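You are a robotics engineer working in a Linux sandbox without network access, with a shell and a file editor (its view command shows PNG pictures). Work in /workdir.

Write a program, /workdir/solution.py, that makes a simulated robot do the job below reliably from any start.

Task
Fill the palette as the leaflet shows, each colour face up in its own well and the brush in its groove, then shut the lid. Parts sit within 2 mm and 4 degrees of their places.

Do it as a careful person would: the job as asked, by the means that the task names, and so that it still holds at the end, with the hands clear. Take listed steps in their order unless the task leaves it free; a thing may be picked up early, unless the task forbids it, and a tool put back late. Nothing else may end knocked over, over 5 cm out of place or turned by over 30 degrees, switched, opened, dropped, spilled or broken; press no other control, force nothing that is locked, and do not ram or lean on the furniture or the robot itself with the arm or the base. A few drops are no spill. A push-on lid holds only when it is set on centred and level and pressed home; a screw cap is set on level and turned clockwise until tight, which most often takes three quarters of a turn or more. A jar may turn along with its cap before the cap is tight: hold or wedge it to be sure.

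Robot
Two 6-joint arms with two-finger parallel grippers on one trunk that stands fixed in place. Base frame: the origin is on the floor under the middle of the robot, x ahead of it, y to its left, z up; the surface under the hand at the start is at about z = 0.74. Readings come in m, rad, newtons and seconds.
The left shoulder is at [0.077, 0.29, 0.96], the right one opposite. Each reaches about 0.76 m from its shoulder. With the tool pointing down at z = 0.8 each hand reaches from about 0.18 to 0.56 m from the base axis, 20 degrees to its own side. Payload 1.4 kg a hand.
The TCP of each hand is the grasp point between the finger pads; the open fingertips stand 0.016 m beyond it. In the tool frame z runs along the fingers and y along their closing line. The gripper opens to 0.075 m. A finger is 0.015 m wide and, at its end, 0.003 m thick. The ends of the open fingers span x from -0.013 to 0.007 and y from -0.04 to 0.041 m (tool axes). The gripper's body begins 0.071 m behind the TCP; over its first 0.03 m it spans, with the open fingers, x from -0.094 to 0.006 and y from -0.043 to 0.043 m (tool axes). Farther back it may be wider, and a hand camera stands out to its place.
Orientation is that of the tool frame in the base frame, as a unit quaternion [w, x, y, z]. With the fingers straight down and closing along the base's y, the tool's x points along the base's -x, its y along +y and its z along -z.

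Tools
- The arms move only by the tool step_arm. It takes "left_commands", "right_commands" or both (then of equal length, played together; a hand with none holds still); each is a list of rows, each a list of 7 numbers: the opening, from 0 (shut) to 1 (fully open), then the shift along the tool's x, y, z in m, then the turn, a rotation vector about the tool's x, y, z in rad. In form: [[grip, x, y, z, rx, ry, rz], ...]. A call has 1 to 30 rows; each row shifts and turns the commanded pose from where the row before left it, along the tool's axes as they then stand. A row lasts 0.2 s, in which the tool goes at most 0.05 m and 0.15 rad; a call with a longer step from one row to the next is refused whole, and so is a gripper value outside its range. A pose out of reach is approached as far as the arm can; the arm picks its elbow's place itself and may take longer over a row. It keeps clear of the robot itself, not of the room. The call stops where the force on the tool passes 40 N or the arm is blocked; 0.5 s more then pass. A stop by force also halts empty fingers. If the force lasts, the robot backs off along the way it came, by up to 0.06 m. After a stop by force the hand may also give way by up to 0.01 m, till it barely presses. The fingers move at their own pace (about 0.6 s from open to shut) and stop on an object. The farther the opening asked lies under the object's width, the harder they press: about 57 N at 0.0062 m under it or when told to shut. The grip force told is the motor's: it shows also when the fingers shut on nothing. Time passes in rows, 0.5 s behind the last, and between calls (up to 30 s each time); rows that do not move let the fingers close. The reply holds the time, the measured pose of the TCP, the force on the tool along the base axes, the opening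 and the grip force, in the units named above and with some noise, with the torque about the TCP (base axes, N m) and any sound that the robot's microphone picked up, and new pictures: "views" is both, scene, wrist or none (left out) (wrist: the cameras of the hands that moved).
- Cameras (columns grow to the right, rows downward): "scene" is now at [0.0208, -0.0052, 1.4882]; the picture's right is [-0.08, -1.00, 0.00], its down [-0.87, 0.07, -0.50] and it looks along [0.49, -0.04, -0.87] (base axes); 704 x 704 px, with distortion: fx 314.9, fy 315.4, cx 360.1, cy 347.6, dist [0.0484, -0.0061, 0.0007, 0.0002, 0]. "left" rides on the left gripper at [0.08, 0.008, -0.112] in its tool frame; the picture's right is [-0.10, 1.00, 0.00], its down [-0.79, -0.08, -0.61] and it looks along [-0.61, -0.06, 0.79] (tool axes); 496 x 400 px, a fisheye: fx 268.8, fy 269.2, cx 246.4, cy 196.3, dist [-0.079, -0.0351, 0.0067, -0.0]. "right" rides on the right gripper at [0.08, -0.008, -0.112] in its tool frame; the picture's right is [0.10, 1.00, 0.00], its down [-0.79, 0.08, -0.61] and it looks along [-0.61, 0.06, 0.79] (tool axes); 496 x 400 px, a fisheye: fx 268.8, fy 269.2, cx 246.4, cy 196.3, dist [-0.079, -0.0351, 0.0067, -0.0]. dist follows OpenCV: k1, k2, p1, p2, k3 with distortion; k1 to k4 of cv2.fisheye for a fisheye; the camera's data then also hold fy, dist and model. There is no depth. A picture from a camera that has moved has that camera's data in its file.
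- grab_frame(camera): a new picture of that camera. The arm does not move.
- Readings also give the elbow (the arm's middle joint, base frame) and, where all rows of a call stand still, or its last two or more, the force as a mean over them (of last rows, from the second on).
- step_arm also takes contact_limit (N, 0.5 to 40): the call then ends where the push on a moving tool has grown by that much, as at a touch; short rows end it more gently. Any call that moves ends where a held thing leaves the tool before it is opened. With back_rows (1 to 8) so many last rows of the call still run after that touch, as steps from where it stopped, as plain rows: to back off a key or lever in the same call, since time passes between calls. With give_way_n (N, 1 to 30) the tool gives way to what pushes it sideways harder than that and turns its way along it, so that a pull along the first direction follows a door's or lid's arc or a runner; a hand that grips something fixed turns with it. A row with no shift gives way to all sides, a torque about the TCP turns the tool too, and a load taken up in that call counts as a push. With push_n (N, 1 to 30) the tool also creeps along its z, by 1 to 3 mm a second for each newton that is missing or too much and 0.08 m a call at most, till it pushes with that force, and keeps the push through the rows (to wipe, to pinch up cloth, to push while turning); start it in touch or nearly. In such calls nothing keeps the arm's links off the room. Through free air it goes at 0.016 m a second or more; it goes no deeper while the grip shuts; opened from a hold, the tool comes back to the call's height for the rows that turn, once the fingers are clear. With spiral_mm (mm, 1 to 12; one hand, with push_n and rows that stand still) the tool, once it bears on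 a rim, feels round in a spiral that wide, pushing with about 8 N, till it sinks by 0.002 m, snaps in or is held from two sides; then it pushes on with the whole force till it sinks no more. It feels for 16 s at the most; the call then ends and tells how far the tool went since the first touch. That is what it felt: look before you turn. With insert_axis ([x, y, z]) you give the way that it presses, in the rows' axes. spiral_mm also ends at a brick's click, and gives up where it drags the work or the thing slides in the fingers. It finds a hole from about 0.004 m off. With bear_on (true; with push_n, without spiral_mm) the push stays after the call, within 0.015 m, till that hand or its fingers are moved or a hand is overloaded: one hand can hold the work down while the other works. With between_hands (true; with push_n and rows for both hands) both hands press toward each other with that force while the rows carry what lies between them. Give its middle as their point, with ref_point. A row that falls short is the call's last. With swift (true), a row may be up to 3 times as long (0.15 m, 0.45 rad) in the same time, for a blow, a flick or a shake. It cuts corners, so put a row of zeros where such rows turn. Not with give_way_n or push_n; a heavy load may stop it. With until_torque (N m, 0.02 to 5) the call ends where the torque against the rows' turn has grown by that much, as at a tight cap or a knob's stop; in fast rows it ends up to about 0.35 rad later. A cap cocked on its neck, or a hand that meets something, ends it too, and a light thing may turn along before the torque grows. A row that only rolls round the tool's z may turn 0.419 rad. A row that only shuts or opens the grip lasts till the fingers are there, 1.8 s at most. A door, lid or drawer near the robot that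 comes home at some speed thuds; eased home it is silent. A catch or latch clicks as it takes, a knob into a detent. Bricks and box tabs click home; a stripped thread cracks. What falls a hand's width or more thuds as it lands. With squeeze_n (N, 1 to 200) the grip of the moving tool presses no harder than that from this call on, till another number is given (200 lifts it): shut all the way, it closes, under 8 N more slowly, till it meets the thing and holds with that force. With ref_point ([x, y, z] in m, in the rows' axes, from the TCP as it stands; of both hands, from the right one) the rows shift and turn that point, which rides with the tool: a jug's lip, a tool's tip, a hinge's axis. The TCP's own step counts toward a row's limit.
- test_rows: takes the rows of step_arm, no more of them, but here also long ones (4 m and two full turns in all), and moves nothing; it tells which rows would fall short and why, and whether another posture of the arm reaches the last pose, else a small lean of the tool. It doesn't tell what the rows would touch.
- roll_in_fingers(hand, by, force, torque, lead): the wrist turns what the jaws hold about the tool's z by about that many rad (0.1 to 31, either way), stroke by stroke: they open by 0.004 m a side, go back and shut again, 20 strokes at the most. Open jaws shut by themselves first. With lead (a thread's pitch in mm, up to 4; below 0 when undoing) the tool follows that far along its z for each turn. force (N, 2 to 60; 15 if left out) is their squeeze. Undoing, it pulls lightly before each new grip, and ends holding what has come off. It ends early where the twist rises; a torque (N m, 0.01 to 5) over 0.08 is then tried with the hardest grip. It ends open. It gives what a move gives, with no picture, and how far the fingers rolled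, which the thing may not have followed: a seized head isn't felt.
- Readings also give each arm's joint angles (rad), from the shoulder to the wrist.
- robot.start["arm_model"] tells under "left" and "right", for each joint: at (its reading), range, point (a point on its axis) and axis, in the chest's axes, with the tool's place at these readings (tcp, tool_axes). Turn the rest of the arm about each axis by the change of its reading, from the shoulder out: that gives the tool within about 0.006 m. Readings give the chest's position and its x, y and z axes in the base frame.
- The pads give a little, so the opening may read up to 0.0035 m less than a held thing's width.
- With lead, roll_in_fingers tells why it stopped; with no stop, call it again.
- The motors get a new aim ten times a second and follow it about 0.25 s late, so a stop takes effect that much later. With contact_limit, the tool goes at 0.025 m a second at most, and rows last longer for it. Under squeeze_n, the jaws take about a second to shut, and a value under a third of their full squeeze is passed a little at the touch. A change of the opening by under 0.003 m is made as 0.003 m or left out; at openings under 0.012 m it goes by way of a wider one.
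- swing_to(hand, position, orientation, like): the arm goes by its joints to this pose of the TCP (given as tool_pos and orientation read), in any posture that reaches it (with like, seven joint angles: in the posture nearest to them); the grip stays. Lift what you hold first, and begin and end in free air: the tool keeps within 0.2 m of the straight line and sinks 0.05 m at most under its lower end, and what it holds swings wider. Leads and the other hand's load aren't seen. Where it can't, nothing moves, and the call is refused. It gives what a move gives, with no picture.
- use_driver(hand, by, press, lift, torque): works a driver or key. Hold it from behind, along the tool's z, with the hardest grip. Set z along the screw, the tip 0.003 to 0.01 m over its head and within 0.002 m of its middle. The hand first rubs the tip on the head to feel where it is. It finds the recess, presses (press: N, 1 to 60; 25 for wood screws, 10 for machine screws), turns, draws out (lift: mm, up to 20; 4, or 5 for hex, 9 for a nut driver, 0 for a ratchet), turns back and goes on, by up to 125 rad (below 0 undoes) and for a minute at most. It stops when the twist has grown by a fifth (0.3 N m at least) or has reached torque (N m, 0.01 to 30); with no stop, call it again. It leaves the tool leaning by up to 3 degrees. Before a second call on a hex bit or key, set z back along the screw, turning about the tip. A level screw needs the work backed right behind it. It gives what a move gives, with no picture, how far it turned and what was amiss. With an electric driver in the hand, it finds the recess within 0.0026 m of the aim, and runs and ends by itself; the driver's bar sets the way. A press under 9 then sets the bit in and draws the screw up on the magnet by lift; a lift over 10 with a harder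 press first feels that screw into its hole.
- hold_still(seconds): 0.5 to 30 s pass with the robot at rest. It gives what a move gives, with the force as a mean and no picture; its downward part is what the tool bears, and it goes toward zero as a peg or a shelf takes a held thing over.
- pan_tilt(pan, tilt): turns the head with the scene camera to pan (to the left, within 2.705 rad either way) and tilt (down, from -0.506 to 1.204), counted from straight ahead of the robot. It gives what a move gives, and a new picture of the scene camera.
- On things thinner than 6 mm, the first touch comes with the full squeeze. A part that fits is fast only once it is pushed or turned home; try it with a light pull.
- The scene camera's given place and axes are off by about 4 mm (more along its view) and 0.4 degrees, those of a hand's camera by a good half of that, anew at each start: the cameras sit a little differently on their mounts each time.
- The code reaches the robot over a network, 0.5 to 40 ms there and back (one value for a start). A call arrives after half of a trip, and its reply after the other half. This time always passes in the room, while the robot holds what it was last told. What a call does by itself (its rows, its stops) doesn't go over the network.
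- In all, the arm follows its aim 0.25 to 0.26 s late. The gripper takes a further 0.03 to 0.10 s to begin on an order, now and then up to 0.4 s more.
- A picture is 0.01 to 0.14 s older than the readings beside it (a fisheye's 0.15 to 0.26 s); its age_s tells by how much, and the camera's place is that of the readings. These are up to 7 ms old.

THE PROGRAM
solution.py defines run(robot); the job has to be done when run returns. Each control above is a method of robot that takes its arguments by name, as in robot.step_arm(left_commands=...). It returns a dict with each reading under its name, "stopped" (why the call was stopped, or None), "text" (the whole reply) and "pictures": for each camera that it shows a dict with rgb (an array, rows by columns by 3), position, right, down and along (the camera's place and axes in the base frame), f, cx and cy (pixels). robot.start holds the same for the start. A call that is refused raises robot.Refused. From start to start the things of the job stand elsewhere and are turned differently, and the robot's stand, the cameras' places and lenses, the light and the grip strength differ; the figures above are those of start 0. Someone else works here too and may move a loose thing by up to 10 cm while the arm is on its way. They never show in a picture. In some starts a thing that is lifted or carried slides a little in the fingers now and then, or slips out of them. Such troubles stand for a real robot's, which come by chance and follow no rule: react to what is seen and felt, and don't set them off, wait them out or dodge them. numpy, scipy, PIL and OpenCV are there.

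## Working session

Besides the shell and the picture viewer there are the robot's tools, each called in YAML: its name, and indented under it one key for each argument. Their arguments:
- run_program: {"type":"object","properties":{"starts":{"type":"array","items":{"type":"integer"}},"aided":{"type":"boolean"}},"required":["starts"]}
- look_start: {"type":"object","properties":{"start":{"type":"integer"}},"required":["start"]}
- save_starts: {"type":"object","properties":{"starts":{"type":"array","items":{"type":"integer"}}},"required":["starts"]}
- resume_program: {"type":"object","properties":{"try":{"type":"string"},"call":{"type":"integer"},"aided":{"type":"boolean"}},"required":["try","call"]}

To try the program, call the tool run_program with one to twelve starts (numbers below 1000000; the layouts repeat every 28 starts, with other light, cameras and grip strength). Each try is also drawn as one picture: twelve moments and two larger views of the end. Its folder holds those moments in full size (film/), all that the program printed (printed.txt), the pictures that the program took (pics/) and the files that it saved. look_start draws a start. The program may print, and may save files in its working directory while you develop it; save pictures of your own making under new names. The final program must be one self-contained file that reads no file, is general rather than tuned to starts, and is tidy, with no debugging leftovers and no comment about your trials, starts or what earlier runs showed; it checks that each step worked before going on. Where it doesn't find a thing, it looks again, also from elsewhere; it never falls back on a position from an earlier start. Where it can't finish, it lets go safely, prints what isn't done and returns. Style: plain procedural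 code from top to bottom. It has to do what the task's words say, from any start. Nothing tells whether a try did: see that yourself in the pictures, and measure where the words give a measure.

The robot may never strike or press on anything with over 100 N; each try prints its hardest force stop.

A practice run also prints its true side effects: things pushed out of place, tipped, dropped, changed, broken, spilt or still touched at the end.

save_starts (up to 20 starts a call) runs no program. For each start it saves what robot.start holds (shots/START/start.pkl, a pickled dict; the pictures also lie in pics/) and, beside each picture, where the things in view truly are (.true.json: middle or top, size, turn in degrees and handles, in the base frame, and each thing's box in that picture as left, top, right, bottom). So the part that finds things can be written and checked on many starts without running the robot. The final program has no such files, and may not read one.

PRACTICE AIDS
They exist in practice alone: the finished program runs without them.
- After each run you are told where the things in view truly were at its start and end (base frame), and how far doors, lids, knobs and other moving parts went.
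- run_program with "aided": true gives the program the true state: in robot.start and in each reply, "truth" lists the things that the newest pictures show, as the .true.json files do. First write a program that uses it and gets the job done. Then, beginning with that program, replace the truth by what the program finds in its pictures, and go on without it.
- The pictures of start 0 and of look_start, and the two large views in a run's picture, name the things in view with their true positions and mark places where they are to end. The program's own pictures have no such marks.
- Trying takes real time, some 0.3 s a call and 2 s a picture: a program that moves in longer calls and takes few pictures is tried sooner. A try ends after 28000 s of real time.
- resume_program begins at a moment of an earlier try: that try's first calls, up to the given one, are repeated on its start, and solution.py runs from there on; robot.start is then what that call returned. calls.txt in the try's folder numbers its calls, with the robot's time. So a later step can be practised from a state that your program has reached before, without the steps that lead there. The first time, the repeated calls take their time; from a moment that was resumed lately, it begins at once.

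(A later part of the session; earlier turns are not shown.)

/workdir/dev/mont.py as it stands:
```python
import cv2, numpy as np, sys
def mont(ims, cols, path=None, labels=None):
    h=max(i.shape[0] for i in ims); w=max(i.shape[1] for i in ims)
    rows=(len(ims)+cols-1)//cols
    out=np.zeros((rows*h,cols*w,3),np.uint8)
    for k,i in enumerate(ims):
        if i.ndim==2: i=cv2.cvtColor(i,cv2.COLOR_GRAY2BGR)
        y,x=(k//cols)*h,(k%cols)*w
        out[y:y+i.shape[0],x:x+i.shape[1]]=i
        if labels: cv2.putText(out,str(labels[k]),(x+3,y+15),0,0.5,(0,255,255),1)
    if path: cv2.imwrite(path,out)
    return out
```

```bash
cd /workdir && cat src/c_plan.py src/d_move.py src/z_dev.py dev/xlib.py dev/x6.py
```

```text
# ---------------------------------------------------------------- reach and room
# An aim is (x, y, z, yaw, lean, roll) of the fingertips. Yaw is the way from the hand's
# camera to the fingers, lean tips the fingers that way, roll tips them sideways.

def aim_poses(aims):
    aims = np.atleast_2d(aims)
    poses = np.tile(np.eye(4), (len(aims), 1, 1))
    poses[:, :3, :3] = Rotation.from_euler("ZYX", aims[:, 3:] * [1, -1, 1]).as_matrix() @ POINTING_DOWN
    poses[:, :3, 3] = aims[:, :3] - poses[:, :3, :3] @ TIP
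    return poses


def aim_of(hand, pose):
    yaw, lean, roll = Rotation.from_matrix(pose[:3, :3] @ POINTING_DOWN).as_euler("ZYX")
    tip = carry(pose, TIP)
    return unwound(hand, np.r_[tip, yaw, -lean, roll])


def unwound(hand, aims):
    """The same aims with their yaw counted from the way in which the arm reaches out."""
    aims = np.array(aims, float)
    outward = np.arctan2(aims[..., 1] - hand.shoulder[1], aims[..., 0] - hand.shoulder[0])
    aims[..., 3] = outward + wrap(aims[..., 3] - outward)
    return aims


def spare_reach(hand, poses):
    """How far each pose lies within the arm's limits, in m; a radian counts as 0.1 m."""
    axes = poses[:, :3, :3]
    wrist = poses[:, :3, 3] + axes @ WRIST + hand.skew - hand.shoulder
    outward = unit(wrist * [1, 1, 0])
    sideways = np.einsum("ni,nij->nj", np.cross(UP, outward), axes)
    pitch = np.arctan2((outward * axes[:, :, 2]).sum(1), -axes[:, 2, 2])
    radial = np.hypot(wrist[:, 0], wrist[:, 1]) - SHOULDER_OFFSET - WRIST_LINK * np.sin(pitch)
    height = wrist[:, 2] + WRIST_LINK * np.cos(pitch)
    span = np.hypot(radial, height)
    bend = np.arccos(np.clip((span ** 2 + FOREARM ** 2 - UPPER_ARM ** 2) / (2 * span * FOREARM), -1, 1))
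    wrist_bend = np.arctan2(height, radial) - bend - pitch + np.pi / 2
    wrist_turn = abs(np.arctan2(sideways[:, 0], sideways[:, 1]))
    return np.min([UPPER_ARM + FOREARM - span, span - 0.14, 0.1 * (WRIST_BEND_LIMIT - wrist_bend),
                   0.1 * (WRIST_TURN_LIMIT - wrist_turn)], 0)


def hull_points(opening):
    """Points all over the gripper, its camera and the wrist, in the tool frame."""
    fingers = [finger_points(opening, side, np.arange(0, 0.081, 0.016)) for side in (-1, 1)]
    body = box_points(np.linspace(-0.094, 0.008, 6), np.linspace(-0.046, 0.046, 5), [-0.068, -0.085, -0.101])
    camera = box_points([0.062, 0.097], [-0.024, 0, 0.024], [-0.095, -0.13])
    stalk = box_points([0.0, 0.02, 0.04], [-0.012, 0.012], [-0.11, -0.14])
    motor = np.vstack([outline(ROUND, (0.033, 0.033), 0.025)[0] + [WRIST[0], 0, z]
                       for z in np.arange(-0.12, -0.23, -0.025)])
    return np.vstack([*fingers, body, camera, stalk, motor])


def lid_frame(angle):
    """The lid in the case's frame: x along the hinge, y away from it, z out of its inner face."""
    return frame((0, HINGE_Y, 0), turn([np.pi - angle, 0, 0]))


def lid_room(case, poses, points):
    """For each pose of the tool, the gap between these points of it and the lid."""
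    middle = case.pose @ lid_frame(case.lid) @ frame((0, LID_LENGTH / 2, -LID_THICKNESS / 2))
    relative = (inverse(middle) @ poses).astype(np.float32)
    inside = relative[:, :3, :3] @ np.float32(points.T) + relative[:, :3, 3:]
    half = np.float32([CASE_HALF[0], LID_LENGTH / 2, LID_THICKNESS / 2])[:, None]
    return np.sqrt(np.square(np.maximum(abs(inside) - half, 0)).sum(1).min(1))
# ---------------------------------------------------------------- moving

def read_hand(hand, reply):
    w, x, y, z = reply[hand.name + "_orientation"]
    hand.reading = frame(reply[hand.name + "_tool_pos"], Rotation.from_quat([x, y, z, w]).as_matrix())
    hand.opening = reply[hand.name + "_opening"]
    hand.force = np.array(reply[hand.name + "_ft_force"])


def new_hand(start, name, side):
    hand = SimpleNamespace(name=name, side=side, skew=np.zeros(3), white=np.ones(3, np.float32),
                           shoulder=np.add(start["chest position"], [0.06, 0.3 * side, 0]),
                           grip=FULL_OPENING, held=None, view=None)
    read_hand(hand, start)
    hand.command = hand.reading
    hand.mount = hand.given_mount = inverse(hand.reading) @ given_camera(start["pictures"][name])
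    return hand


def between(start, goal, pace):
    """Poses from start to goal, no farther apart than pace or than a row may turn."""
    step = inverse(start) @ goal
    spin = Rotation.from_matrix(step[:3, :3]).as_rotvec()
    count = int(max(np.linalg.norm(step[:3, 3]) / pace, np.linalg.norm(spin) / 0.14)) + 1
    return [start @ frame(step[:3, 3] * i / count, turn(spin * i / count)) for i in range(1, count + 1)]


def move(job, hand, poses=(), grip=None, pace=0.03, rest=0, look=False, **options):
    """Lead the tool through these poses; gives the reason if it was stopped on the way."""
    hand.grip = hand.grip if grip is None else min(grip, FULL_OPENING)
    steps = []
    for goal in poses:
        for pose in between(hand.command, goal, pace):
            step = inverse(hand.command) @ pose
            # The robot reads four decimals, so the command is tracked with the same rounding.
            steps.append(np.r_[step[:3, 3], Rotation.from_matrix(step[:3, :3]).as_rotvec()].round(4))
            hand.command = hand.command @ frame(steps[-1][:3], turn(steps[-1][3:]))
    steps += [np.zeros(6)] * max(rest, 2 * look, not steps)
    rows = [[hand.grip / FULL_OPENING, *step.tolist()] for step in steps]
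    stopped = None
    while rows and not stopped:
        batch, rows = rows[:30], rows[30:]
        views = {"views": "wrist"} if look and not rows else {}
        reply = job.robot.step_arm(**{hand.name + "_commands": batch}, **views, **options)
        read_hand(hand, reply)
        stopped = reply["stopped"] or ("out of reach" if "out of reach" in reply["text"] else None)
        dev_call(hand, reply, options)  #DEV
    if stopped:
        hand.command = hand.reading
    if look:
        pictures = reply.get("pictures") or job.robot.grab_frame(camera=hand.name)["pictures"]
        hand.view = hand_view(hand, pictures[hand.name], hand.opening)
        dev_view(hand)  #DEV
    return stopped


def shifted(pose, shift):
    return frame(shift) @ pose


def settle(job, hand, goal, slack):
    """Bring the tool's reading within slack (sideways, up or down) of goal.

    The joints stick and then jump, so the command is nudged until they come to rest well.
    """
    position = hand.command[:3, 3] + 0.7 * (goal[:3, 3] - hand.reading[:3, 3])
    twist = Rotation.from_matrix(goal[:3, :3] @ hand.reading[:3, :3].T).as_rotvec()
    axes = turn(twist * (np.linalg.norm(twist) > 0.012)) @ hand.command[:3, :3]
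    for i in range(12):
        if move(job, hand, [frame(position, axes)], pace=0.01):
            return False
        miss = goal[:3, 3] - hand.reading[:3, 3]
        if np.hypot(*miss[:2]) < slack[0] and abs(miss[2]) < slack[1]:
            SETTLE.append(i + 1)  #DEV
            return True
        position = position + np.clip(0.6 * miss, -0.003, 0.003)
    SETTLE.append(99)  #DEV
    return False


def relax(job, hand, share=0.5):
    """Take some strain out of the joints, so that they do not jump at the next touch."""
    move(job, hand, [shifted(hand.command, share * (hand.reading[:3, 3] - hand.command[:3, 3]))])
import pickle, time, os  #DEV
DEVLOG = []  #DEV
def dev_call(hand, reply, options):  #DEV
    DEVLOG.append(dict(kind="call", hand=hand.name, t=reply["time_s"], cmd=hand.command, read=hand.reading, F=hand.force, op=hand.opening, stopped=reply["stopped"], options=options, text=reply["text"], truth=reply.get("truth")))  #DEV
    if reply["stopped"] or "heard" in reply["text"] or "sound" in reply["text"]: print("   !", reply["time_s"], hand.name, reply["stopped"], [l for l in reply["text"].split("\n") if "sound" in l or "heard" in l])  #DEV
DEVN = [0]  #DEV
def dev_view(hand):  #DEV
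    DEVN[0] += 1  #DEV
    p = dict(hand.view.picture); p["rgb"] = cv2.imencode(".png", p["rgb"])[1]  #DEV
    DEVLOG.append(dict(kind="view", n=DEVN[0], hand=hand.name, picture=p, op=hand.opening, mount=hand.mount, given_mount=hand.given_mount, white=hand.white))  #DEV
def dev_note(kind, **k):  #DEV
    DEVLOG.append(dict(kind=kind, n=DEVN[0], **k))  #DEV
def dev_save():  #DEV
    pickle.dump(DEVLOG, open("log.pkl", "wb"))  #DEV
def six(pose):  #DEV
    return "[%.2f %.2f %.2f | %.1f %.1f %.1f]" % (*pose[:3, 3] * 1000, *np.degrees(Rotation.from_matrix(pose[:3, :3]).as_rotvec()))  #DEV
def say(*a):  #DEV
    print("#%d" % DEVN[0], *a)  #DEV
SETTLE = []  #DEV
def run(robot):
    try: exp(robot)
    finally: dev_save()
def goto(job,hand,aim,**k):
    a=aim_of(hand,hand.command); b=unwound(hand,aim); n=int(max(np.linalg.norm(b[:3]-a[:3])/.04,np.abs(b[3:]-a[3:]).max()/.13))+1
    return move(job,hand,aim_poses(np.linspace(a,b,n+1)[1:]),pace=.049,**k)
def line(a,b,step):
    n=int(np.linalg.norm(b[:3,3]-a[:3,3])/step)+1; d=inverse(a)@b; w=Rotation.from_matrix(d[:3,:3]).as_rotvec()
    return [a@frame(d[:3,3]*i/n,turn(w*i/n)) for i in range(1,n+1)]
def exp(robot):
    job=SimpleNamespace(robot=robot); L=new_hand(robot.start,'left',1); R=new_hand(robot.start,'right',-1)
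    P={n:SimpleNamespace(name=n,step=v[0],shape=v[1],well=v[2],colour=v[3],placed=False) for n,v in LEAFLET.items()}; parts=list(P.values())
    goto(job,R,[.25,-.45,.93,-.5,0,0]); goto(job,L,[.25,.45,.93,.5,0,0])
    v=head_view(robot.pan_tilt(pan=0.,tilt=1.0)['pictures']['scene'])
    sc,pose=spot_case(v,parts,(.45,0,.751),(.25,.4),np.radians(np.arange(0,360,5))); case,sh=fit_case(v,parts,pose,(3,2,1.5)); case=flat_frame(*case[:2,3],.751,yaw_of(case))
    for p in parts: sc,p.pose=spot_part(v,p,(.45,0,TABLE_Z+p.shape.lying),(.22,.55),np.radians(np.arange(0,180,7.5)))
    rng=np.random.default_rng(1)
    def see_case(guess,first=False):
        free=h.view.free.copy()
        if h.held is not None: blank_out(free,h.view,carry(h.view.tool@h.inhand,body_points(h.held.shape)),2)
        if first:
            sc,guess=spot_case(h.view,parts,guess[:3,3],(.03,.03),yaw_of(guess)+np.radians(np.arange(-6,7,3)),free)
        q,sh=fit_case(h.view,parts,guess,(10,6,3,2,1.5) if first else (5,3,1.5,1.5),free); dev_note('case',pose=q)
        return q,sh
    for h,name,lean,N in ((L,'teal',.33,8),(L,'green',.0,8),(R,'yellow',.3,8),(R,'brush',0,0)):
        goto(job,h,[.36,.03*h.side,.90,-.6*h.side,.1,0],look=True,grip=.075); h.white*=table_white(h.view).astype(np.float32); h.mount=h.given_mount
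        goto(job,h,[.33,-.08,.82,-.6*h.side,.1,0],look=True); h.mount,sh=fit_mount(h,h.view); say('mount',six(inverse(h.given_mount)@h.mount),sh)
        p=P[name]; rel=np.pi/2 if p.shape is OBLONG else 0; grasp=aim_poses([0,0,-.0035,rel,lean,0])[0]
        pyaw=0 if p.shape is ROUND else wrap(yaw_of(p.pose)+np.pi/2,np.pi)-np.pi/2 if p.shape is OBLONG else wrap(yaw_of(p.pose)-np.pi/2,np.pi)+np.pi/2
        at=flat_frame(*p.pose[:3,3],pyaw); w=2*p.shape.half[0 if rel else 1]
        goto(job,h,[.36,.15*h.side,.82,0,lean,0],grip=w+.016)
        goto(job,h,aim_of(h,shifted(at@grasp,UP*.045)),look=True)
        sc,q=spot_part(h.view,p,at[:3,3],(.03,.03),[pyaw]); q=flat_frame(*q[:3,3],pyaw); q,sh=fit_part(h.view,p,q,(6,4,2,1.5)); dev_note('part',pose=q,name=name); say(name,'spot %.2f %.2f'%(sc,sh),six(inverse(at)@q))
        for z,sl in ((.009,(.002,.002)),(0,(.0012,.0006))):
            settle(job,h,shifted(q@grasp,UP*z),sl)
            if z==0: relax(job,h)
            move(job,h,look=True); q,sh=fit_part(h.view,p,q,(5,3,1.5,1.5)); dev_note('part',pose=q,name=name)
            say('z',z,'off',six(inverse(q)@h.view.tool@inverse(grasp)),'%.2f'%sh,SETTLE[-1])
        move(job,h,grip=0,rest=7,squeeze_n=25,look=True); q,sh=fit_part(h.view,p,q,(6,3,1.5,1.5)); h.inhand=inverse(h.view.tool)@q; say('shut',h.opening,six(grasp@h.inhand),sh)
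        move(job,h,[shifted(h.command,UP*.035)],pace=.015); h.held=p
        def see_held():
            q,sh=fit_part(h.view,p,h.view.tool@h.inhand,(4,2,1.5)); dev_note('part',pose=q,name=name); h.inhand=inverse(h.view.tool)@q; return '%s'%(six(grasp@h.inhand))
        goto(job,h,[.37,.15*h.side,.79,pyaw if p.shape is BRUSH else 0,lean,0])
        seat=flat_frame(*p.well,0,(-.2 if lean else -1.2)-yaw_of(case) if p.shape is ROUND else np.pi if p.shape is BRUSH else 0)
        goto(job,h,aim_of(h,shifted(case@seat@grasp,[-.03,0,.045])),look=True); see_held(); C,sh=see_case(case,True)
        T=seat@frame(axes=turn(UP*rel))
        def off(): return inverse(C@T)@h.view.tool@h.inhand@frame(axes=turn(UP*rel))
        def report(tag,show=True):
            nonlocal C
            move(job,h,look=True); s=see_held(); C,sh=see_case(C)
            tips=[carry(inverse(C)@h.view.tool,[.0075,sg*(h.opening/2+.001),.0162])[2]*1000 for sg in(-1,1)]
            if show: say(tag,six(off()),'tips',np.round(tips,1),'hand',s,'F',h.force[2],'case',(C[:2,3]*1000).round(1),'lid %.0f'%(1000*lid_room(SimpleNamespace(pose=C,lid=LID_OPEN),h.view.tool[None],hull_points(w))[0]),SETTLE[-1])
        def goal(dx,dy,z,tilt=0,roll=0): return C@T@frame((dx,dy,z),turn([roll,-tilt,0]))@frame(axes=turn(-UP*rel))@inverse(h.inhand)
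        for k in range(N):
            dx,dy,tl,ro=(.002,0,.1,0) if p.shape is ROUND else (.0018,.0015,.07,.035)
            if k==0: settle(job,h,goal(dx,dy,.018,tl,ro),(.003,.003)); report('',False)
            for i in range(4):
                settle(job,h,goal(dx,dy,.012,tl,ro),(.0007,.0015)); report('',False); o=off()
                if abs(o[0,3]-dx)<.001 and abs(o[1,3]-dy)<.0007: break
            say('  hover',i,six(o))
            move(job,h,[shifted(h.command,-C[:3,2]*(o[2,3]-.004))],pace=.002); report('  down ')
            way=(C@T)[:3,:2]@unit(np.array([-dx,-dy])); o=off(); far=np.hypot(*o[:2,3])+.001; p0=h.reading[:3,3]
            for i in range(8):
                move(job,h,[shifted(h.command,way*.0012-UP*.0004)])
                if (h.reading[:3,3]-p0)@way>far: break
            report('SLID %d '%i)
            if h.opening<w-.005: say('lost'); return
            if k<N-1:
                relax(job,h,1); move(job,h,[shifted(h.command,UP*.014)],pace=.005); report('',False)
        if N==0:
            for i in range(3): settle(job,h,goal(0,0,.012),(.0007,.0015)); report('hover')
            move(job,h,[shifted(h.command,-C[:3,2]*.010)],pace=.002); report('  down ')
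        q=h.view.tool@h.inhand
        relax(job,h); move(job,h,grip=w+.005,rest=3); move(job,h,[shifted(h.command,UP*.02)],pace=.005,look=True); h.held=None; C,sh=see_case(C); p.placed=True
        q,sh=fit_part(h.view,p,C@seat@frame((0,0,p.shape.seated)),(6,4,2,1.5)); dev_note('part',pose=q,name=name); say('END',six(inverse(C@seat)@q),sh)
        move(job,h,[shifted(h.command,[-.04,0,.02])],grip=.075); goto(job,h,[.3,.2*h.side,.85,0,0,0]); goto(job,h,[.25,.45*h.side,.93,.5*h.side,0,0])
    print(SETTLE)
```

```bash
cd /workdir && cat dev/show.py dev/t1.py dev/t3.py && cat runs/012_start1/printed.txt | head -150; ls runs runs/012_start1 | head -60; cat shots/1/pics/000_scene.true.json | head -c 3000
```

```text
import pickle,json,time,sys,glob
sys.path.insert(0,'/workdir/dev')
from mont import mont
exec('\n'.join(open(f).read() for f in sorted(glob.glob('/workdir/src/*.py'))))
np.set_printoptions(suppress=True,linewidth=200)
def parts_(): return {n:SimpleNamespace(name=n,step=v[0],shape=v[1],well=v[2],colour=v[3],placed=False) for n,v in LEAFLET.items()}
def load(run):
    L=pickle.load(open(glob.glob(f'/workdir/runs/{run}*/log.pkl')[0],'rb')); return L
def getview(L,n):
    e=[e for e in L if e['kind']=='view' and e['n']==n][0]; p=dict(e['picture']); p['rgb']=cv2.imdecode(p['rgb'],1)
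    if e['hand']=='scene': return head_view(p)
    return hand_view(SimpleNamespace(mount=e['mount'],given_mount=e['given_mount'],white=e['white']),p,e['op'])
def draw(L,n,zoom=2,crop=None,over=True):
    v=getview(L,n); im=cv2.resize(v.picture['rgb'][...,::-1],None,fx=zoom,fy=zoom,interpolation=cv2.INTER_CUBIC); P=parts_()
    def dots(pts,c):
        for u in project(v,pts):
            if np.abs(u).max()<3000: cv2.circle(im,tuple(np.round(((u+.5)*zoom-.5)*8).astype(int)),6,c,-1,shift=3)
    if over:
      for e in L:
        if e.get('n')==n and e['kind']=='case':
            for p in P.values(): dots(carry(e['pose'],outline(p.shape,p.shape.well)[0]+[*p.well,0]),(0,255,0))
            dots(carry(e['pose'],outline(OBLONG,CASE_HALF,.005)[0]),(0,255,0))
        if e.get('n')==n and e['kind']=='part':
            s=P[e['name']].shape; dots(carry(e['pose'],outline(s,s.face)[0]),(255,255,0))
    if crop:
        c=project(v,carry(v.tool,[TIP]))[0]; x,y=int((c[0]-crop[0])*zoom),int((c[1]-crop[1])*zoom); im=im[max(y,0):y+2*crop[1]*zoom,max(x,0):x+2*crop[0]*zoom]
    return im
if __name__=='__main__':
    L=load(sys.argv[1]); ns=eval(sys.argv[2]); z=int(sys.argv[3]) if len(sys.argv)>3 else 1; crop=eval(sys.argv[4]) if len(sys.argv)>4 else None
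    ims=[draw(L,n,z,crop,len(sys.argv)<6) for n in ns]
    mont(ims,min(len(ims),max(1,2000//ims[0].shape[1])),'/workdir/view/a.png',list(ns))
import pickle,json,time,sys
exec(open('src/a_head.py').read()+open('src/b_see.py').read())
np.set_printoptions(suppress=True,linewidth=200)
def parts_(): return [SimpleNamespace(name=n,step=v[0],shape=v[1],well=v[2],colour=v[3],placed=False) for n,v in LEAFLET.items()]
names=['pink','orange','red','purple','green','teal','blue','brown','cream','yellow','brush']
if __name__=='__main__':
  for s in range(28):
    d=pickle.load(open(f'shots/{s}/start.pkl','rb')); t0=time.time()
    t=json.load(open(f'shots/{s}/pics/000_scene.true.json'))['things']; c=t[0]; T=dict(zip(names,[x for x in t if x['name'].endswith((' pan','d brush'))]))
    v=head_view(d['pictures']['scene']); P=parts_()
    sc,pose=spot_case(v,P,(.45,0,.751),(.25,.4),np.radians(np.arange(0,360,5)))
    pose,sh=fit_case(v,P,pose,(3,2,1.5))
    print(s,'case %.2f %.2f'%(sc,sh),((pose[:3,3]-[*c['centre'][:2],.751])*1000).round(),np.degrees(wrap(yaw_of(pose)-np.radians(c['yaw']))).round(1),end=' ')
    for p in P:
        sc,q=spot_part(v,p,(.45,0,TABLE_Z+p.shape.lying),(.22,.55),np.radians(np.arange(0,180,7.5)))
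        e=np.linalg.norm(q[:2,3]-T[p.name]['centre'][:2])*1000
        print('%s %.2f%s'%(p.name[:3],sc,'' if e<15 else '!'),end=' ')
    print('%.1fs'%(time.time()-t0))
import pickle,json,time,sys
sys.path.insert(0,'dev')
exec(open('src/a_head.py').read()+open('src/b_see.py').read()+open('src/c_plan.py').read())
np.set_printoptions(suppress=True,linewidth=200)
H={h:SimpleNamespace(name=h,shoulder=np.array([.06,s*.3,.96]),skew=np.zeros(3)) for h,s in(('left',1),('right',-1))}
if __name__=='__main__':
  # check against numeric IK
  from kin import Arm
  st=pickle.load(open('shots/0/start.pkl','rb')); A=Arm(st,'left'); rng=np.random.default_rng(0); bad=0;n=0
  for i in range(300):
    a=np.r_[rng.uniform([.25,-.2,.75],[.7,.4,.92]),rng.uniform([-2.8,-.2,-.2],[2.2,.8,.2])]; P=aim_poses(a); m=spare_reach(H['left'],P)[0]
    if abs(m)<.004: continue
    q,ok=A.ik(P[0,:3,3],P[0,:3,:3]); n+=1
    if ok!=(m>0): bad+=1; print(a.round(2),m,ok,q.round(2))
  print(n,bad)
  print(' '*28,' '.join('%7s'%k for k in LEAFLET))
  for s in range(28):
    t=json.load(open(f'shots/{s}/pics/000_scene.true.json'))['things']; c=[x for x in t if x['name']=='palette case'][0]
    case=SimpleNamespace(pose=flat_frame(*c['centre'][:2],.751,np.radians(c['yaw'])),lid=LID_OPEN); out=[]
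    for k,(step,shape,well,col) in LEAFLET.items():
        p=carry(case.pose,[*well,0]); o=[]
        yaws=np.radians(c['yaw']+np.arange(0,360,180 if shape is BRUSH else 90 if shape is OBLONG else 10))
        g=box_points(yaws,np.radians(np.arange(-10,60,5)),np.radians([-30,-20,-10,0,10,20,30]) if shape is BRUSH else [0]); aims=np.c_[np.tile(p,(len(g),1)),g]; P=aim_poses(aims)
        room=lid_room(case,P,hull_points(2*shape.half[1]+.006))
        for h in H:
            ok=(room>.007)&(spare_reach(H[h],P)>.010)
            o.append('%2d'%np.degrees(np.hypot(aims[ok,4],aims[ok,5]).min()+1e-6) if ok.any() else '--')
        out.append('  '+'/'.join(o))
    print('%2d %6.3f %6.3f %6.0f      '%(s,*c['centre'][:2],c['yaw']),' '.join(out))
#2 mount [1.74 -2.17 -1.36 | -0.0 -0.0 -0.0] 0.8207547169811321
#3 teal spot 0.85 1.00 [-28.92 -24.10 -5.19 | 0.8 2.1 -0.0]
#4 z 0.009 off [-3.18 2.67 11.32 | -0.8 0.7 -0.4] 0.97 6
#5 z 0 off [0.34 0.35 -0.74 | -0.7 -0.3 -0.0] 0.95 6
#6 shut 0.031 [-0.69 -0.15 1.81 | -0.3 0.8 -0.6] 1.0
#10   hover 1 [2.82 0.29 11.59 | 0.7 -5.7 0.2]
#11   down  [4.21 0.17 6.81 | 1.0 -6.4 0.1] tips [-0.2 -0.3] hand [-2.27 0.12 2.77 | 1.0 0.7 -0.6] F 1.9 case [465.7 -13.2] lid 35 3
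#12 SLID 7  [5.28 -0.10 6.33 | -0.1 -8.7 0.3] tips [ 0.2 -0.2] hand [-1.49 -0.03 1.98 | 0.6 0.1 -0.6] F 2.5 case [464.6 -14.5] lid 38 3
#15   hover 1 [2.94 -0.01 12.50 | -1.2 -6.5 -0.0]
#16   down  [5.16 -0.22 9.05 | -0.4 -6.9 0.0] tips [2.6 1.8] hand [-2.15 0.10 2.56 | 0.9 0.5 -0.6] F 0.3 case [466.1 -12.6] lid 34 7
#17 SLID 7  [4.86 0.66 5.99 | -0.9 -8.8 0.1] tips [ 0.8 -0.2] hand [-0.57 0.00 1.19 | 0.8 -0.2 -0.6] F 1.2 case [464.4 -14.6] lid 37 7
#19   hover 0 [1.95 -0.07 12.42 | -0.8 -6.3 -0.1]
#20   down  [4.38 -0.44 6.33 | -0.3 -7.1 -0.0] tips [ 0.1 -0.3] hand [-1.55 0.01 2.04 | 0.4 0.3 -0.6] F 2.1 case [464.7 -14.6] lid 35 5
#21 SLID 7  [4.81 -0.49 6.06 | -0.5 -9.2 0.1] tips [ 0.4 -0.2] hand [-0.98 -0.02 1.49 | 0.5 -0.0 -0.6] F 2.4 case [464.4 -14.9] lid 39 5
#23   hover 0 [1.15 -0.01 13.11 | 0.0 -6.2 -0.0]
#24   down  [3.85 -0.48 6.22 | 0.3 -7.2 0.0] tips [-0.1 -0.3] hand [-1.52 -0.02 2.03 | 0.6 0.3 -0.6] F 2.3 case [465.3 -13.9] lid 36 6
#25 SLID 7  [4.77 -0.73 6.10 | -0.1 -9.3 0.2] tips [ 0.2 -0.3] hand [-1.16 -0.01 1.70 | 0.7 -0.1 -0.6] F 4.5 case [464.2 -14.8] lid 39 6
#30   hover 3 [2.26 0.32 11.14 | -0.2 -5.5 0.1]
#31   down  [4.00 0.01 9.58 | 0.0 -5.7 0.2] tips [4.3 3.7] hand [-0.34 -0.08 1.10 | 1.1 -0.3 -0.6] F 0.6 case [465.3 -13. ] lid 33 1
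#32 SLID 7  [0.66 1.14 7.25 | -0.5 -6.0 0.3] tips [1.8 0.9] hand [-0.84 -0.13 1.48 | 0.9 0.2 -0.6] F 1.2 case [464.4 -14.6] lid 36 1
#34   hover 0 [1.08 0.02 13.58 | -1.4 -6.2 0.1]
#35   down  [3.05 -0.14 6.31 | -0.6 -6.7 0.1] tips [ 0.6 -0.2] hand [-1.10 -0.03 1.70 | 0.9 0.2 -0.6] F 1.6 case [465.1 -14.1] lid 35 6
#36 SLID 7  [3.63 -0.14 5.93 | -1.1 -9.0 0.1] tips [ 0.8 -0.2] hand [-0.40 -0.01 1.07 | 0.6 -0.4 -0.6] F 2.3 case [464.3 -15. ] lid 39 6
#38   hover 0 [1.42 -0.46 14.03 | -1.2 -6.1 0.0]
#39   down  [4.79 -1.18 6.08 | -0.7 -7.2 0.1] tips [ 0.5 -0.2] hand [-0.86 -0.08 1.45 | 0.5 0.0 -0.6] F 2.2 case [465.4 -13.6] lid 35 4
#40 SLID 7  [4.91 -1.05 6.09 | -1.1 -9.0 0.1] tips [ 0.8 -0.2] hand [-0.66 0.02 1.29 | 0.6 -0.3 -0.6] F 2.7 case [464.4 -14.9] lid 38 4
#43   hover 1 [2.46 0.54 12.28 | 0.6 -5.7 0.1]
#44   down  [4.12 0.08 6.20 | 0.4 -6.1 -0.0] tips [-0.  -0.3] hand [-1.43 -0.06 1.96 | 0.8 0.5 -0.6] F 0.2 case [465.7 -13.6] lid 34 5
#45 SLID 7  [4.41 0.19 6.04 | -0.1 -7.9 0.0] tips [ 0.2 -0.2] hand [-1.06 -0.00 1.64 | 0.6 0.1 -0.6] F 3.5 case [464.4 -14.5] lid 37 5
#46 END [3.19 0.05 0.54 | -0.0 0.1 -0.0] 1.0
#48 mount [1.73 -2.21 -0.91 | -0.0 -0.0 -0.0] 0.8207547169811321
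#49 green spot 0.97 1.00 [-5.96 -4.87 -1.44 | 0.7 1.9 -0.0]
#50 z 0.009 off [-1.76 1.72 10.56 | -0.7 -0.3 -0.1] 1.00 5
#51 z 0 off [-0.34 -0.98 0.44 | -0.1 0.6 -0.1] 1.00 4
#52 shut 0.0307 [0.26 -0.10 -0.78 | -0.6 -0.3 0.0] 1.0
#58   hover 3 [1.33 1.52 13.30 | 0.1 -5.6 -0.0]
#59   down  [1.61 1.84 7.05 | -0.1 -5.5 -0.1] tips [3.5 4. ] hand [0.12 -0.01 -0.44 | -0.9 0.6 0.0] F 0.9 case [464.6 -12.2] lid 28 1
#60 SLID 7  [2.17 1.75 5.55 | 0.5 -6.8 -0.5] tips [2.4 3. ] hand [0.41 0.02 -1.00 | -0.5 0.4 0.0] F 2.3 case [465.4 -11. ] lid 30 1
#65   hover 3 [0.20 0.20 10.86 | -0.3 -5.5 0.1]
#66   down  [1.00 0.78 8.97 | 0.0 -5.7 0.1] tips [5.6 6. ] hand [0.22 -0.01 -0.64 | -0.7 0.8 0.0] F 0.2 case [464.7 -12.2] lid 30 1
#67 SLID 5  [0.24 -0.03 2.78 | 0.2 -6.9 -0.2] tips [-0.3  0.1] hand [0.41 -0.03 -0.97 | -0.6 0.5 0.0] F -0.5 case [465.3 -11.2] lid 30 1
#72   hover 3 [0.72 0.73 11.89 | 0.2 -5.9 -0.0]
#73   down  [1.54 1.18 6.43 | 0.4 -6.2 0.1] tips [3.3 3.8] hand [0.39 -0.03 -0.94 | -0.4 0.7 0.0] F 0.4 case [464.4 -12.4] lid 29 1
#74 SLID 7  [-0.02 0.07 3.15 | 0.7 -6.6 -0.2] tips [-0.3  0.3] hand [0.27 -0.05 -0.71 | -0.4 1.2 0.0] F 2.0 case [465.3 -11.1] lid 31 1
#77   hover 1 [1.42 0.61 12.63 | 0.0 -5.2 0.1]
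#78   down  [1.66 0.68 5.55 | -0.3 -5.8 -0.0] tips [2.6 2.6] hand [0.37 -0.04 -0.90 | -0.4 1.2 0.0] F 0.6 case [465.  -11.9] lid 28 1
#79 SLID 7  [0.39 0.18 2.54 | 0.4 -6.7 -0.1] tips [-0.4 -0.1] hand [0.58 -0.07 -1.12 | -0.2 1.5 0.0] F 0.9 case [465.2 -11.2] lid 30 1
#83   hover 2 [2.42 0.38 10.49 | -0.2 -6.1 -0.4]
#84   down  [1.49 -0.24 6.81 | -0.4 -6.0 -0.4] tips [4.1 4.1] hand [0.54 -0.07 -1.15 | -0.4 1.6 0.0] F 0.2 case [465.1 -11.7] lid 31 3
#85 SLID 7  [0.59 0.10 2.40 | -0.2 -6.7 -0.9] tips [-0.3 -0.2] hand [0.71 -0.12 -1.29 | -0.4 2.0 0.0] F 1.6 case [465.5 -10.8] lid 31 3
#90   hover 3 [0.87 0.64 12.21 | 0.2 -5.0 0.3]
#91   down  [3.05 2.27 11.36 | 0.3 -5.5 0.3] tips [8.3 8.7] hand [0.53 -0.05 -1.07 | -0.4 2.8 0.0] F 0.7 case [463.8 -13.2] lid 30 2
#92 SLID 7  [0.53 -0.20 2.98 | -0.2 -6.6 -0.2] tips [0.2 0.6] hand [0.74 -0.13 -1.39 | -0.8 2.2 0.0] F -0.5 case [465.2 -11.3] lid 32 2
#97   hover 3 [1.27 0.78 11.23 | 0.2 -5.6 -0.0]
#98   down  [0.64 0.46 6.62 | -0.3 -6.1 -0.2] tips [3.8 3.8] hand [0.56 -0.07 -1.09 | -0.4 2.3 0.0] F 1.1 case [464.7 -11.6] lid 31 1
#99 SLID 7  [0.36 0.07 2.77 | 0.3 -6.6 -0.4] tips [-0.4 -0. ] hand [0.52 -0.10 -0.96 | -0.3 2.9 0.0] F 1.0 case [465.5 -10.9] lid 32 1
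#104   hover 3 [1.74 0.76 12.10 | -0.2 -5.9 0.1]
#105   down  [2.93 1.71 6.93 | -0.0 -6.2 0.1] tips [3.9 4.1] hand [0.51 -0.07 -0.99 | -0.3 2.8 0.0] F 0.6 case [464.2 -12.2] lid 30 1
#106 SLID 7  [0.55 -0.21 2.45 | 0.4 -6.8 -0.1] tips [-0.6 -0.2] hand [0.65 -0.11 -1.15 | -0.3 2.8 0.0] F 0.2 case [465.4 -10.7] lid 32 1
#107 END [1.93 -0.16 0.07 | -0.6 0.2 -0.0] 1.0
#109 mount [-0.20 0.22 8.39 | -0.0 0.0 0.0] 0.8773584905660378
#110 yellow spot 0.97 1.00 [9.75 -3.42 0.47 | 0.6 -1.2 0.7]
#111 z 0.009 off [-0.24 0.69 10.36 | -0.2 -0.1 -0.1] 1.00 5
#112 z 0 off [0.25 -0.07 0.13 | -0.5 -0.1 -0.0] 1.00 4
#113 shut 0.047 [0.01 -0.20 0.56 | 0.1 0.2 0.9] 1.0
#116   hover 0 [1.36 1.72 11.35 | 2.2 -4.0 -0.1]
#117   down  [2.58 1.92 7.51 | 2.2 -4.3 -0.4] tips [1.6 3.2] hand [-0.08 -0.45 0.77 | 0.4 0.5 1.4] F 0.9 case [462.9 -11.8] lid 37 3
#118 SLID 7  [2.35 1.68 7.38 | 3.1 -5.5 -0.7] tips [0.9 3.4] hand [-0.05 -0.51 0.82 | 0.3 0.2 1.1] F 1.7 case [463.  -12.5] lid 40 3
#120   hover 0 [2.66 0.92 13.94 | 2.2 -4.8 0.0]
#121   down  [3.77 1.44 7.31 | 2.4 -4.9 0.1] tips [1.3 3.1] hand [-0.07 -0.42 0.74 | 0.3 0.4 1.2] F 0.3 case [461.9 -10.4] lid 38 4
#122 SLID 7  [3.17 0.35 6.16 | 2.6 -6.7 0.2] tips [-0.2  1.9] hand [-0.04 -0.61 0.94 | 0.5 0.2 1.1] F 1.6 case [462.4 -11.9] lid 42 4
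#125   hover 1 [2.28 1.75 12.76 | 1.6 -4.0 0.1]
#126   down  [3.10 2.59 7.31 | 1.6 -3.9 0.1] tips [1.6 2.9] hand [-0.08 -0.41 0.74 | 0.4 0.2 1.1] F 1.2 case [461.8 -10.5] lid 36 5
#127 SLID 7  [3.31 2.78 7.55 | 2.5 -5.2 0.3] tips [1.5 3.3] hand [-0.07 -0.47 0.78 | 0.3 0.4 1.3] F 2.6 case [462.4 -11.5] lid 39 5
#129   hover 0 [1.45 1.20 13.00 | 2.1 -4.3 -0.2]
#130   down  [3.95 2.14 7.28 | 2.3 -4.6 -0.2] tips [1.5 3. ] hand [-0.10 -0.32 0.65 | 0.3 0.6 1.5] F 1.2 case [462.3 -11.1] lid 37 6
#131 SLID 7  [3.52 1.94 7.66 | 2.9 -6.3 -0.5] tips [1.3 3.5] hand [-0.06 -0.48 0.83 | 0.2 0.4 1.3] F 2.1 case [462.6 -12.4] lid 41 6
#133   hover 0 [2.62 1.77 13.71 | 2.6 -4.7 -0.1]
#134   down  [2.68 1.77 7.37 | 2.4 -4.4 -0.3] tips [1.4 3. ] hand [-0.07 -0.42 0.79 | -0.1 0.6 1.5] F 2.8 case [461.8 -10.1] lid 38 5
#135 SLID 7  [2.49 1.76 7.46 | 2.9 -5.4 -0.7] tips [0.9 3.2] hand [-0.05 -0.60 1.03 | -0.6 0.5 1.1] F 2.6 case [462.1 -11.6] lid 42 5
#137   hover 0 [1.57 1.20 13.04 | 1.7 -4.7 -0.8]
#138   down  [2.93 2.44 7.89 | 1.9 -5.0 -0.8] tips [1.5 3. ] hand [-0.02 -0.79 1.22 | -0.8 0.3 0.9] F 1.1 case [461.9 -10.3] lid 40 5
#139 SLID 7  [2.67 2.35 8.02 | 2.8 -6.6 -0.4] tips [1.3 3.4] hand [-0.06 -0.81 1.26 | -0.9 0.5 1.2] F 1.5 case [462.5 -11.8] lid 44 5
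#141   hover 0 [2.38 2.18 13.67 | 2.1 -4.8 -0.5]
#142   down  [2.47 2.20 7.68 | 2.2 -4.8 -0.2] tips [1.4 2.9] hand [-0.07 -0.65 1.13 | -1.0 0.7 1.4] F 2.3 case [462.3 -10.9] lid 41 4
#143 SLID 7  [2.62 1.92 7.44 | 2.5 -5.0 -1.1] tips [0.7 2.8] hand [0.08 -0.56 1.29 | -2.2 0.2 0.4] F 2.2 case [462.7 -12.2] lid 44 4
#145   hover 0 [2.53 1.00 12.36 | 1.8 -5.1 -0.4]
#146   down  [2.60 1.27 7.62 | 1.9 -5.0 -0.3] tips [1.  2.7] hand [0.08 -0.69 1.41 | -2.2 -0.0 0.3] F 1.6 case [461.8  -9.8] lid 44 7
#147 SLID 7  [2.70 0.46 6.70 | 2.5 -6.5 -0.1] tips [-0.2  1.9] hand [0.06 -0.70 1.41 | -2.2 0.1 0.3] F 2.4 case [462.7 -12.1] lid 47 7
#148 END [-0.07 2.23 1.24 | -0.4 -0.0 0.0] 1.0
#150 mount [-0.19 0.21 8.48 | -0.0 0.0 0.0] 0.9150943396226415
#151 brush spot 0.97 1.00 [-1.35 4.56 -0.32 | 0.0 5.2 1.2]
#152 z 0.009 off [-0.74 -0.28 10.23 | -0.4 -0.6 0.1] 0.99 5
#153 z 0 off [1.11 1.80 -0.01 | -0.1 -0.3 -0.0] 0.97 3
#154 shut 0.0087 [-0.90 -0.11 -1.30 | 0.2 -0.3 0.2] 1.0
#156 hover [5.26 1.51 13.64 | 0.1 0.0 0.3] tips [11.9 11.9] hand [-0.68 -0.13 -1.75 | 0.2 -0.8 0.4] F 0.3 case [463.5  -7.3] lid 86 6
#157 hover [0.85 2.37 10.27 | 0.6 0.1 0.3] tips [8.7 8.8] hand [-0.62 -0.11 -1.96 | 0.2 -0.9 0.3] F 1.0 case [463.5  -7.3] lid 85 1
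#158 hover [1.40 1.08 12.47 | 0.3 0.6 0.3] tips [10.2 10.2] hand [-0.87 -0.21 -1.24 | 0.2 -0.4 0.3] F -0.2 case [463.   -7.3] lid 85 2
#159   down  [1.98 -0.54 6.36 | 0.1 0.8 0.3] tips [4. 4.] hand [-0.90 -0.12 -1.14 | 0.2 -0.1 0.4] F 0.2 case [463.3  -7.2] lid 82 2
#160 END [-2.16 -0.67 5.38 | 0.0 -0.8 -1.0] 0.8875
[6, 6, 4, 6, 3, 5, 7, 5, 6, 4, 7, 4, 1, 6, 4, 6, 5, 5, 4, 4, 4, 99, 1, 1, 2, 3, 1, 1, 5, 3, 1, 1, 5, 1, 7, 4, 3, 2, 3, 1, 2, 6, 1, 1, 1, 4, 3, 1, 1, 5, 4, 4, 3, 4, 6, 5, 6, 5, 5, 4, 7, 5, 3, 6, 1, 2]
runs:
003_start1
004_start1
005_start1
006_start1
007_start1
008_start1
009_start1
010_start1
011_start1
011_start7
012_start1

runs/012_start1:
calls.txt
film
film.png
log.pkl
pics
printed.txt
solution.py
{"time_s": 0.0, "things": [{"name": "palette case", "centre": [0.466, -0.015, 0.745], "size": [0.232, 0.12, 0.011], "yaw": -85.0, "tilt": 0, "foot_top_z": [0.74, 0.751], "box": [296, 313, 392, 370]}, {"name": "round colour pan", "centre": [0.418, 0.297, 0.748], "size": [0.032, 0.032, 0.008], "yaw": -88.0, "tilt": 0, "foot_top_z": [0.744, 0.751], "box": [205, 363, 219, 376]}, {"name": "round colour pan", "centre": [0.497, -0.292, 0.748], "size": [0.032, 0.032, 0.008], "yaw": -90.0, "tilt": 0, "foot_top_z": [0.744, 0.751], "box": [439, 313, 452, 325]}, {"name": "round colour pan", "centre": [0.488, 0.231, 0.748], "size": [0.032, 0.032, 0.008], "yaw": -88.0, "tilt": 0, "foot_top_z": [0.744, 0.751]}, {"name": "round colour pan", "centre": [0.423, 0.161, 0.748], "size": [0.032, 0.032, 0.008], "yaw": -88.0, "tilt": 0, "foot_top_z": [0.744, 0.751], "box": [263, 355, 277, 368]}, {"name": "round colour pan", "centre": [0.42, 0.229, 0.748], "size": [0.032, 0.032, 0.008], "yaw": -88.0, "tilt": 0, "foot_top_z": [0.744, 0.751]}, {"name": "round colour pan", "centre": [0.486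, 0.299, 0.748], "size": [0.032, 0.032, 0.008], "yaw": -88.0, "tilt": 0, "foot_top_z": [0.744, 0.751], "box": [206, 339, 214, 351]}, {"name": "round colour pan", "centre": [0.497, -0.225, 0.748], "size": [0.032, 0.032, 0.008], "yaw": -90.0, "tilt": 0, "foot_top_z": [0.744, 0.751]}, {"name": "round colour pan", "centre": [0.491, 0.163, 0.748], "size": [0.032, 0.032, 0.008], "yaw": -88.0, "tilt": 0, "foot_top_z": [0.744, 0.751], "box": [265, 339, 276, 344]}, {"name": "oblong powder pan", "centre": [0.428, -0.395, 0.748], "size": [0.048, 0.03, 0.008], "yaw": -90.0, "tilt": 0, "foot_top_z": [0.744, 0.751], "box": [480, 331, 503, 344]}, {"name": "oblong powder pan", "centre": [0.497, -0.38, 0.748], "size": [0.048, 0.03, 0.008], "yaw": -90.0, "tilt": 0, "foot_top_z": [0.744, 0.751], "box": [467, 310, 489, 322]}, {"name": "double-ended brush", "centre": [0.427, -0.267, 0.756], "size": [0.14, 0.01, 0.01], "yaw": -90.0, "tilt": 15, "foot_top_z": [0.75, 0.762], "box": [423, 337, 471, 344]}, {"name": "pressed pan tray", "centre": [0.454, 0.23, 0.745], "size": [0.21, 0.15, 0.011], "yaw": -88.0, "tilt": 0, "foot_top_z": [0.74, 0.751], "box": [194, 322, 287, 387]}, {"name": "palette lid", "centre": [0.557, -0.007, 0.81], "handles": [[0.576, -0.006, 0.868]], "moves": "turns", "axis": [-0.09, 1.0, 0.0], "pivot": [0.529, -0.01, 0.751], "now": 108.4, "shut_open": [0.0, 108.0], "box": [282, 267, 379, 324]}, {"name": "pan and brush tray", "centre": [0.463, -0.31, 0.748], "size": [0.26, 0.15, 0.016], "yaw": -90.0, "tilt": 0, "foot_top_z": [0.74, 0.756], "box": [403, 301, 514, 360]}, {"name": "face cloth", "centre": [0.496, 0.466, 0.758], "corners": [[0.594, 0.554, 0.756], [0.405, 0.555, 0.747], [0.396, 0.403, 0.747], [0.594, 0.376, 0.751]], "top_z": 0.788, "own_corners": [[0.594, 0.554, 0.756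], [0.405, 0.555, 0.747], [0.396, 0.403, 0.747], [0.594, 0.376, 0.751]], "lies_open": 0.39, "box": [93, 311, 182, 385]}]}
```

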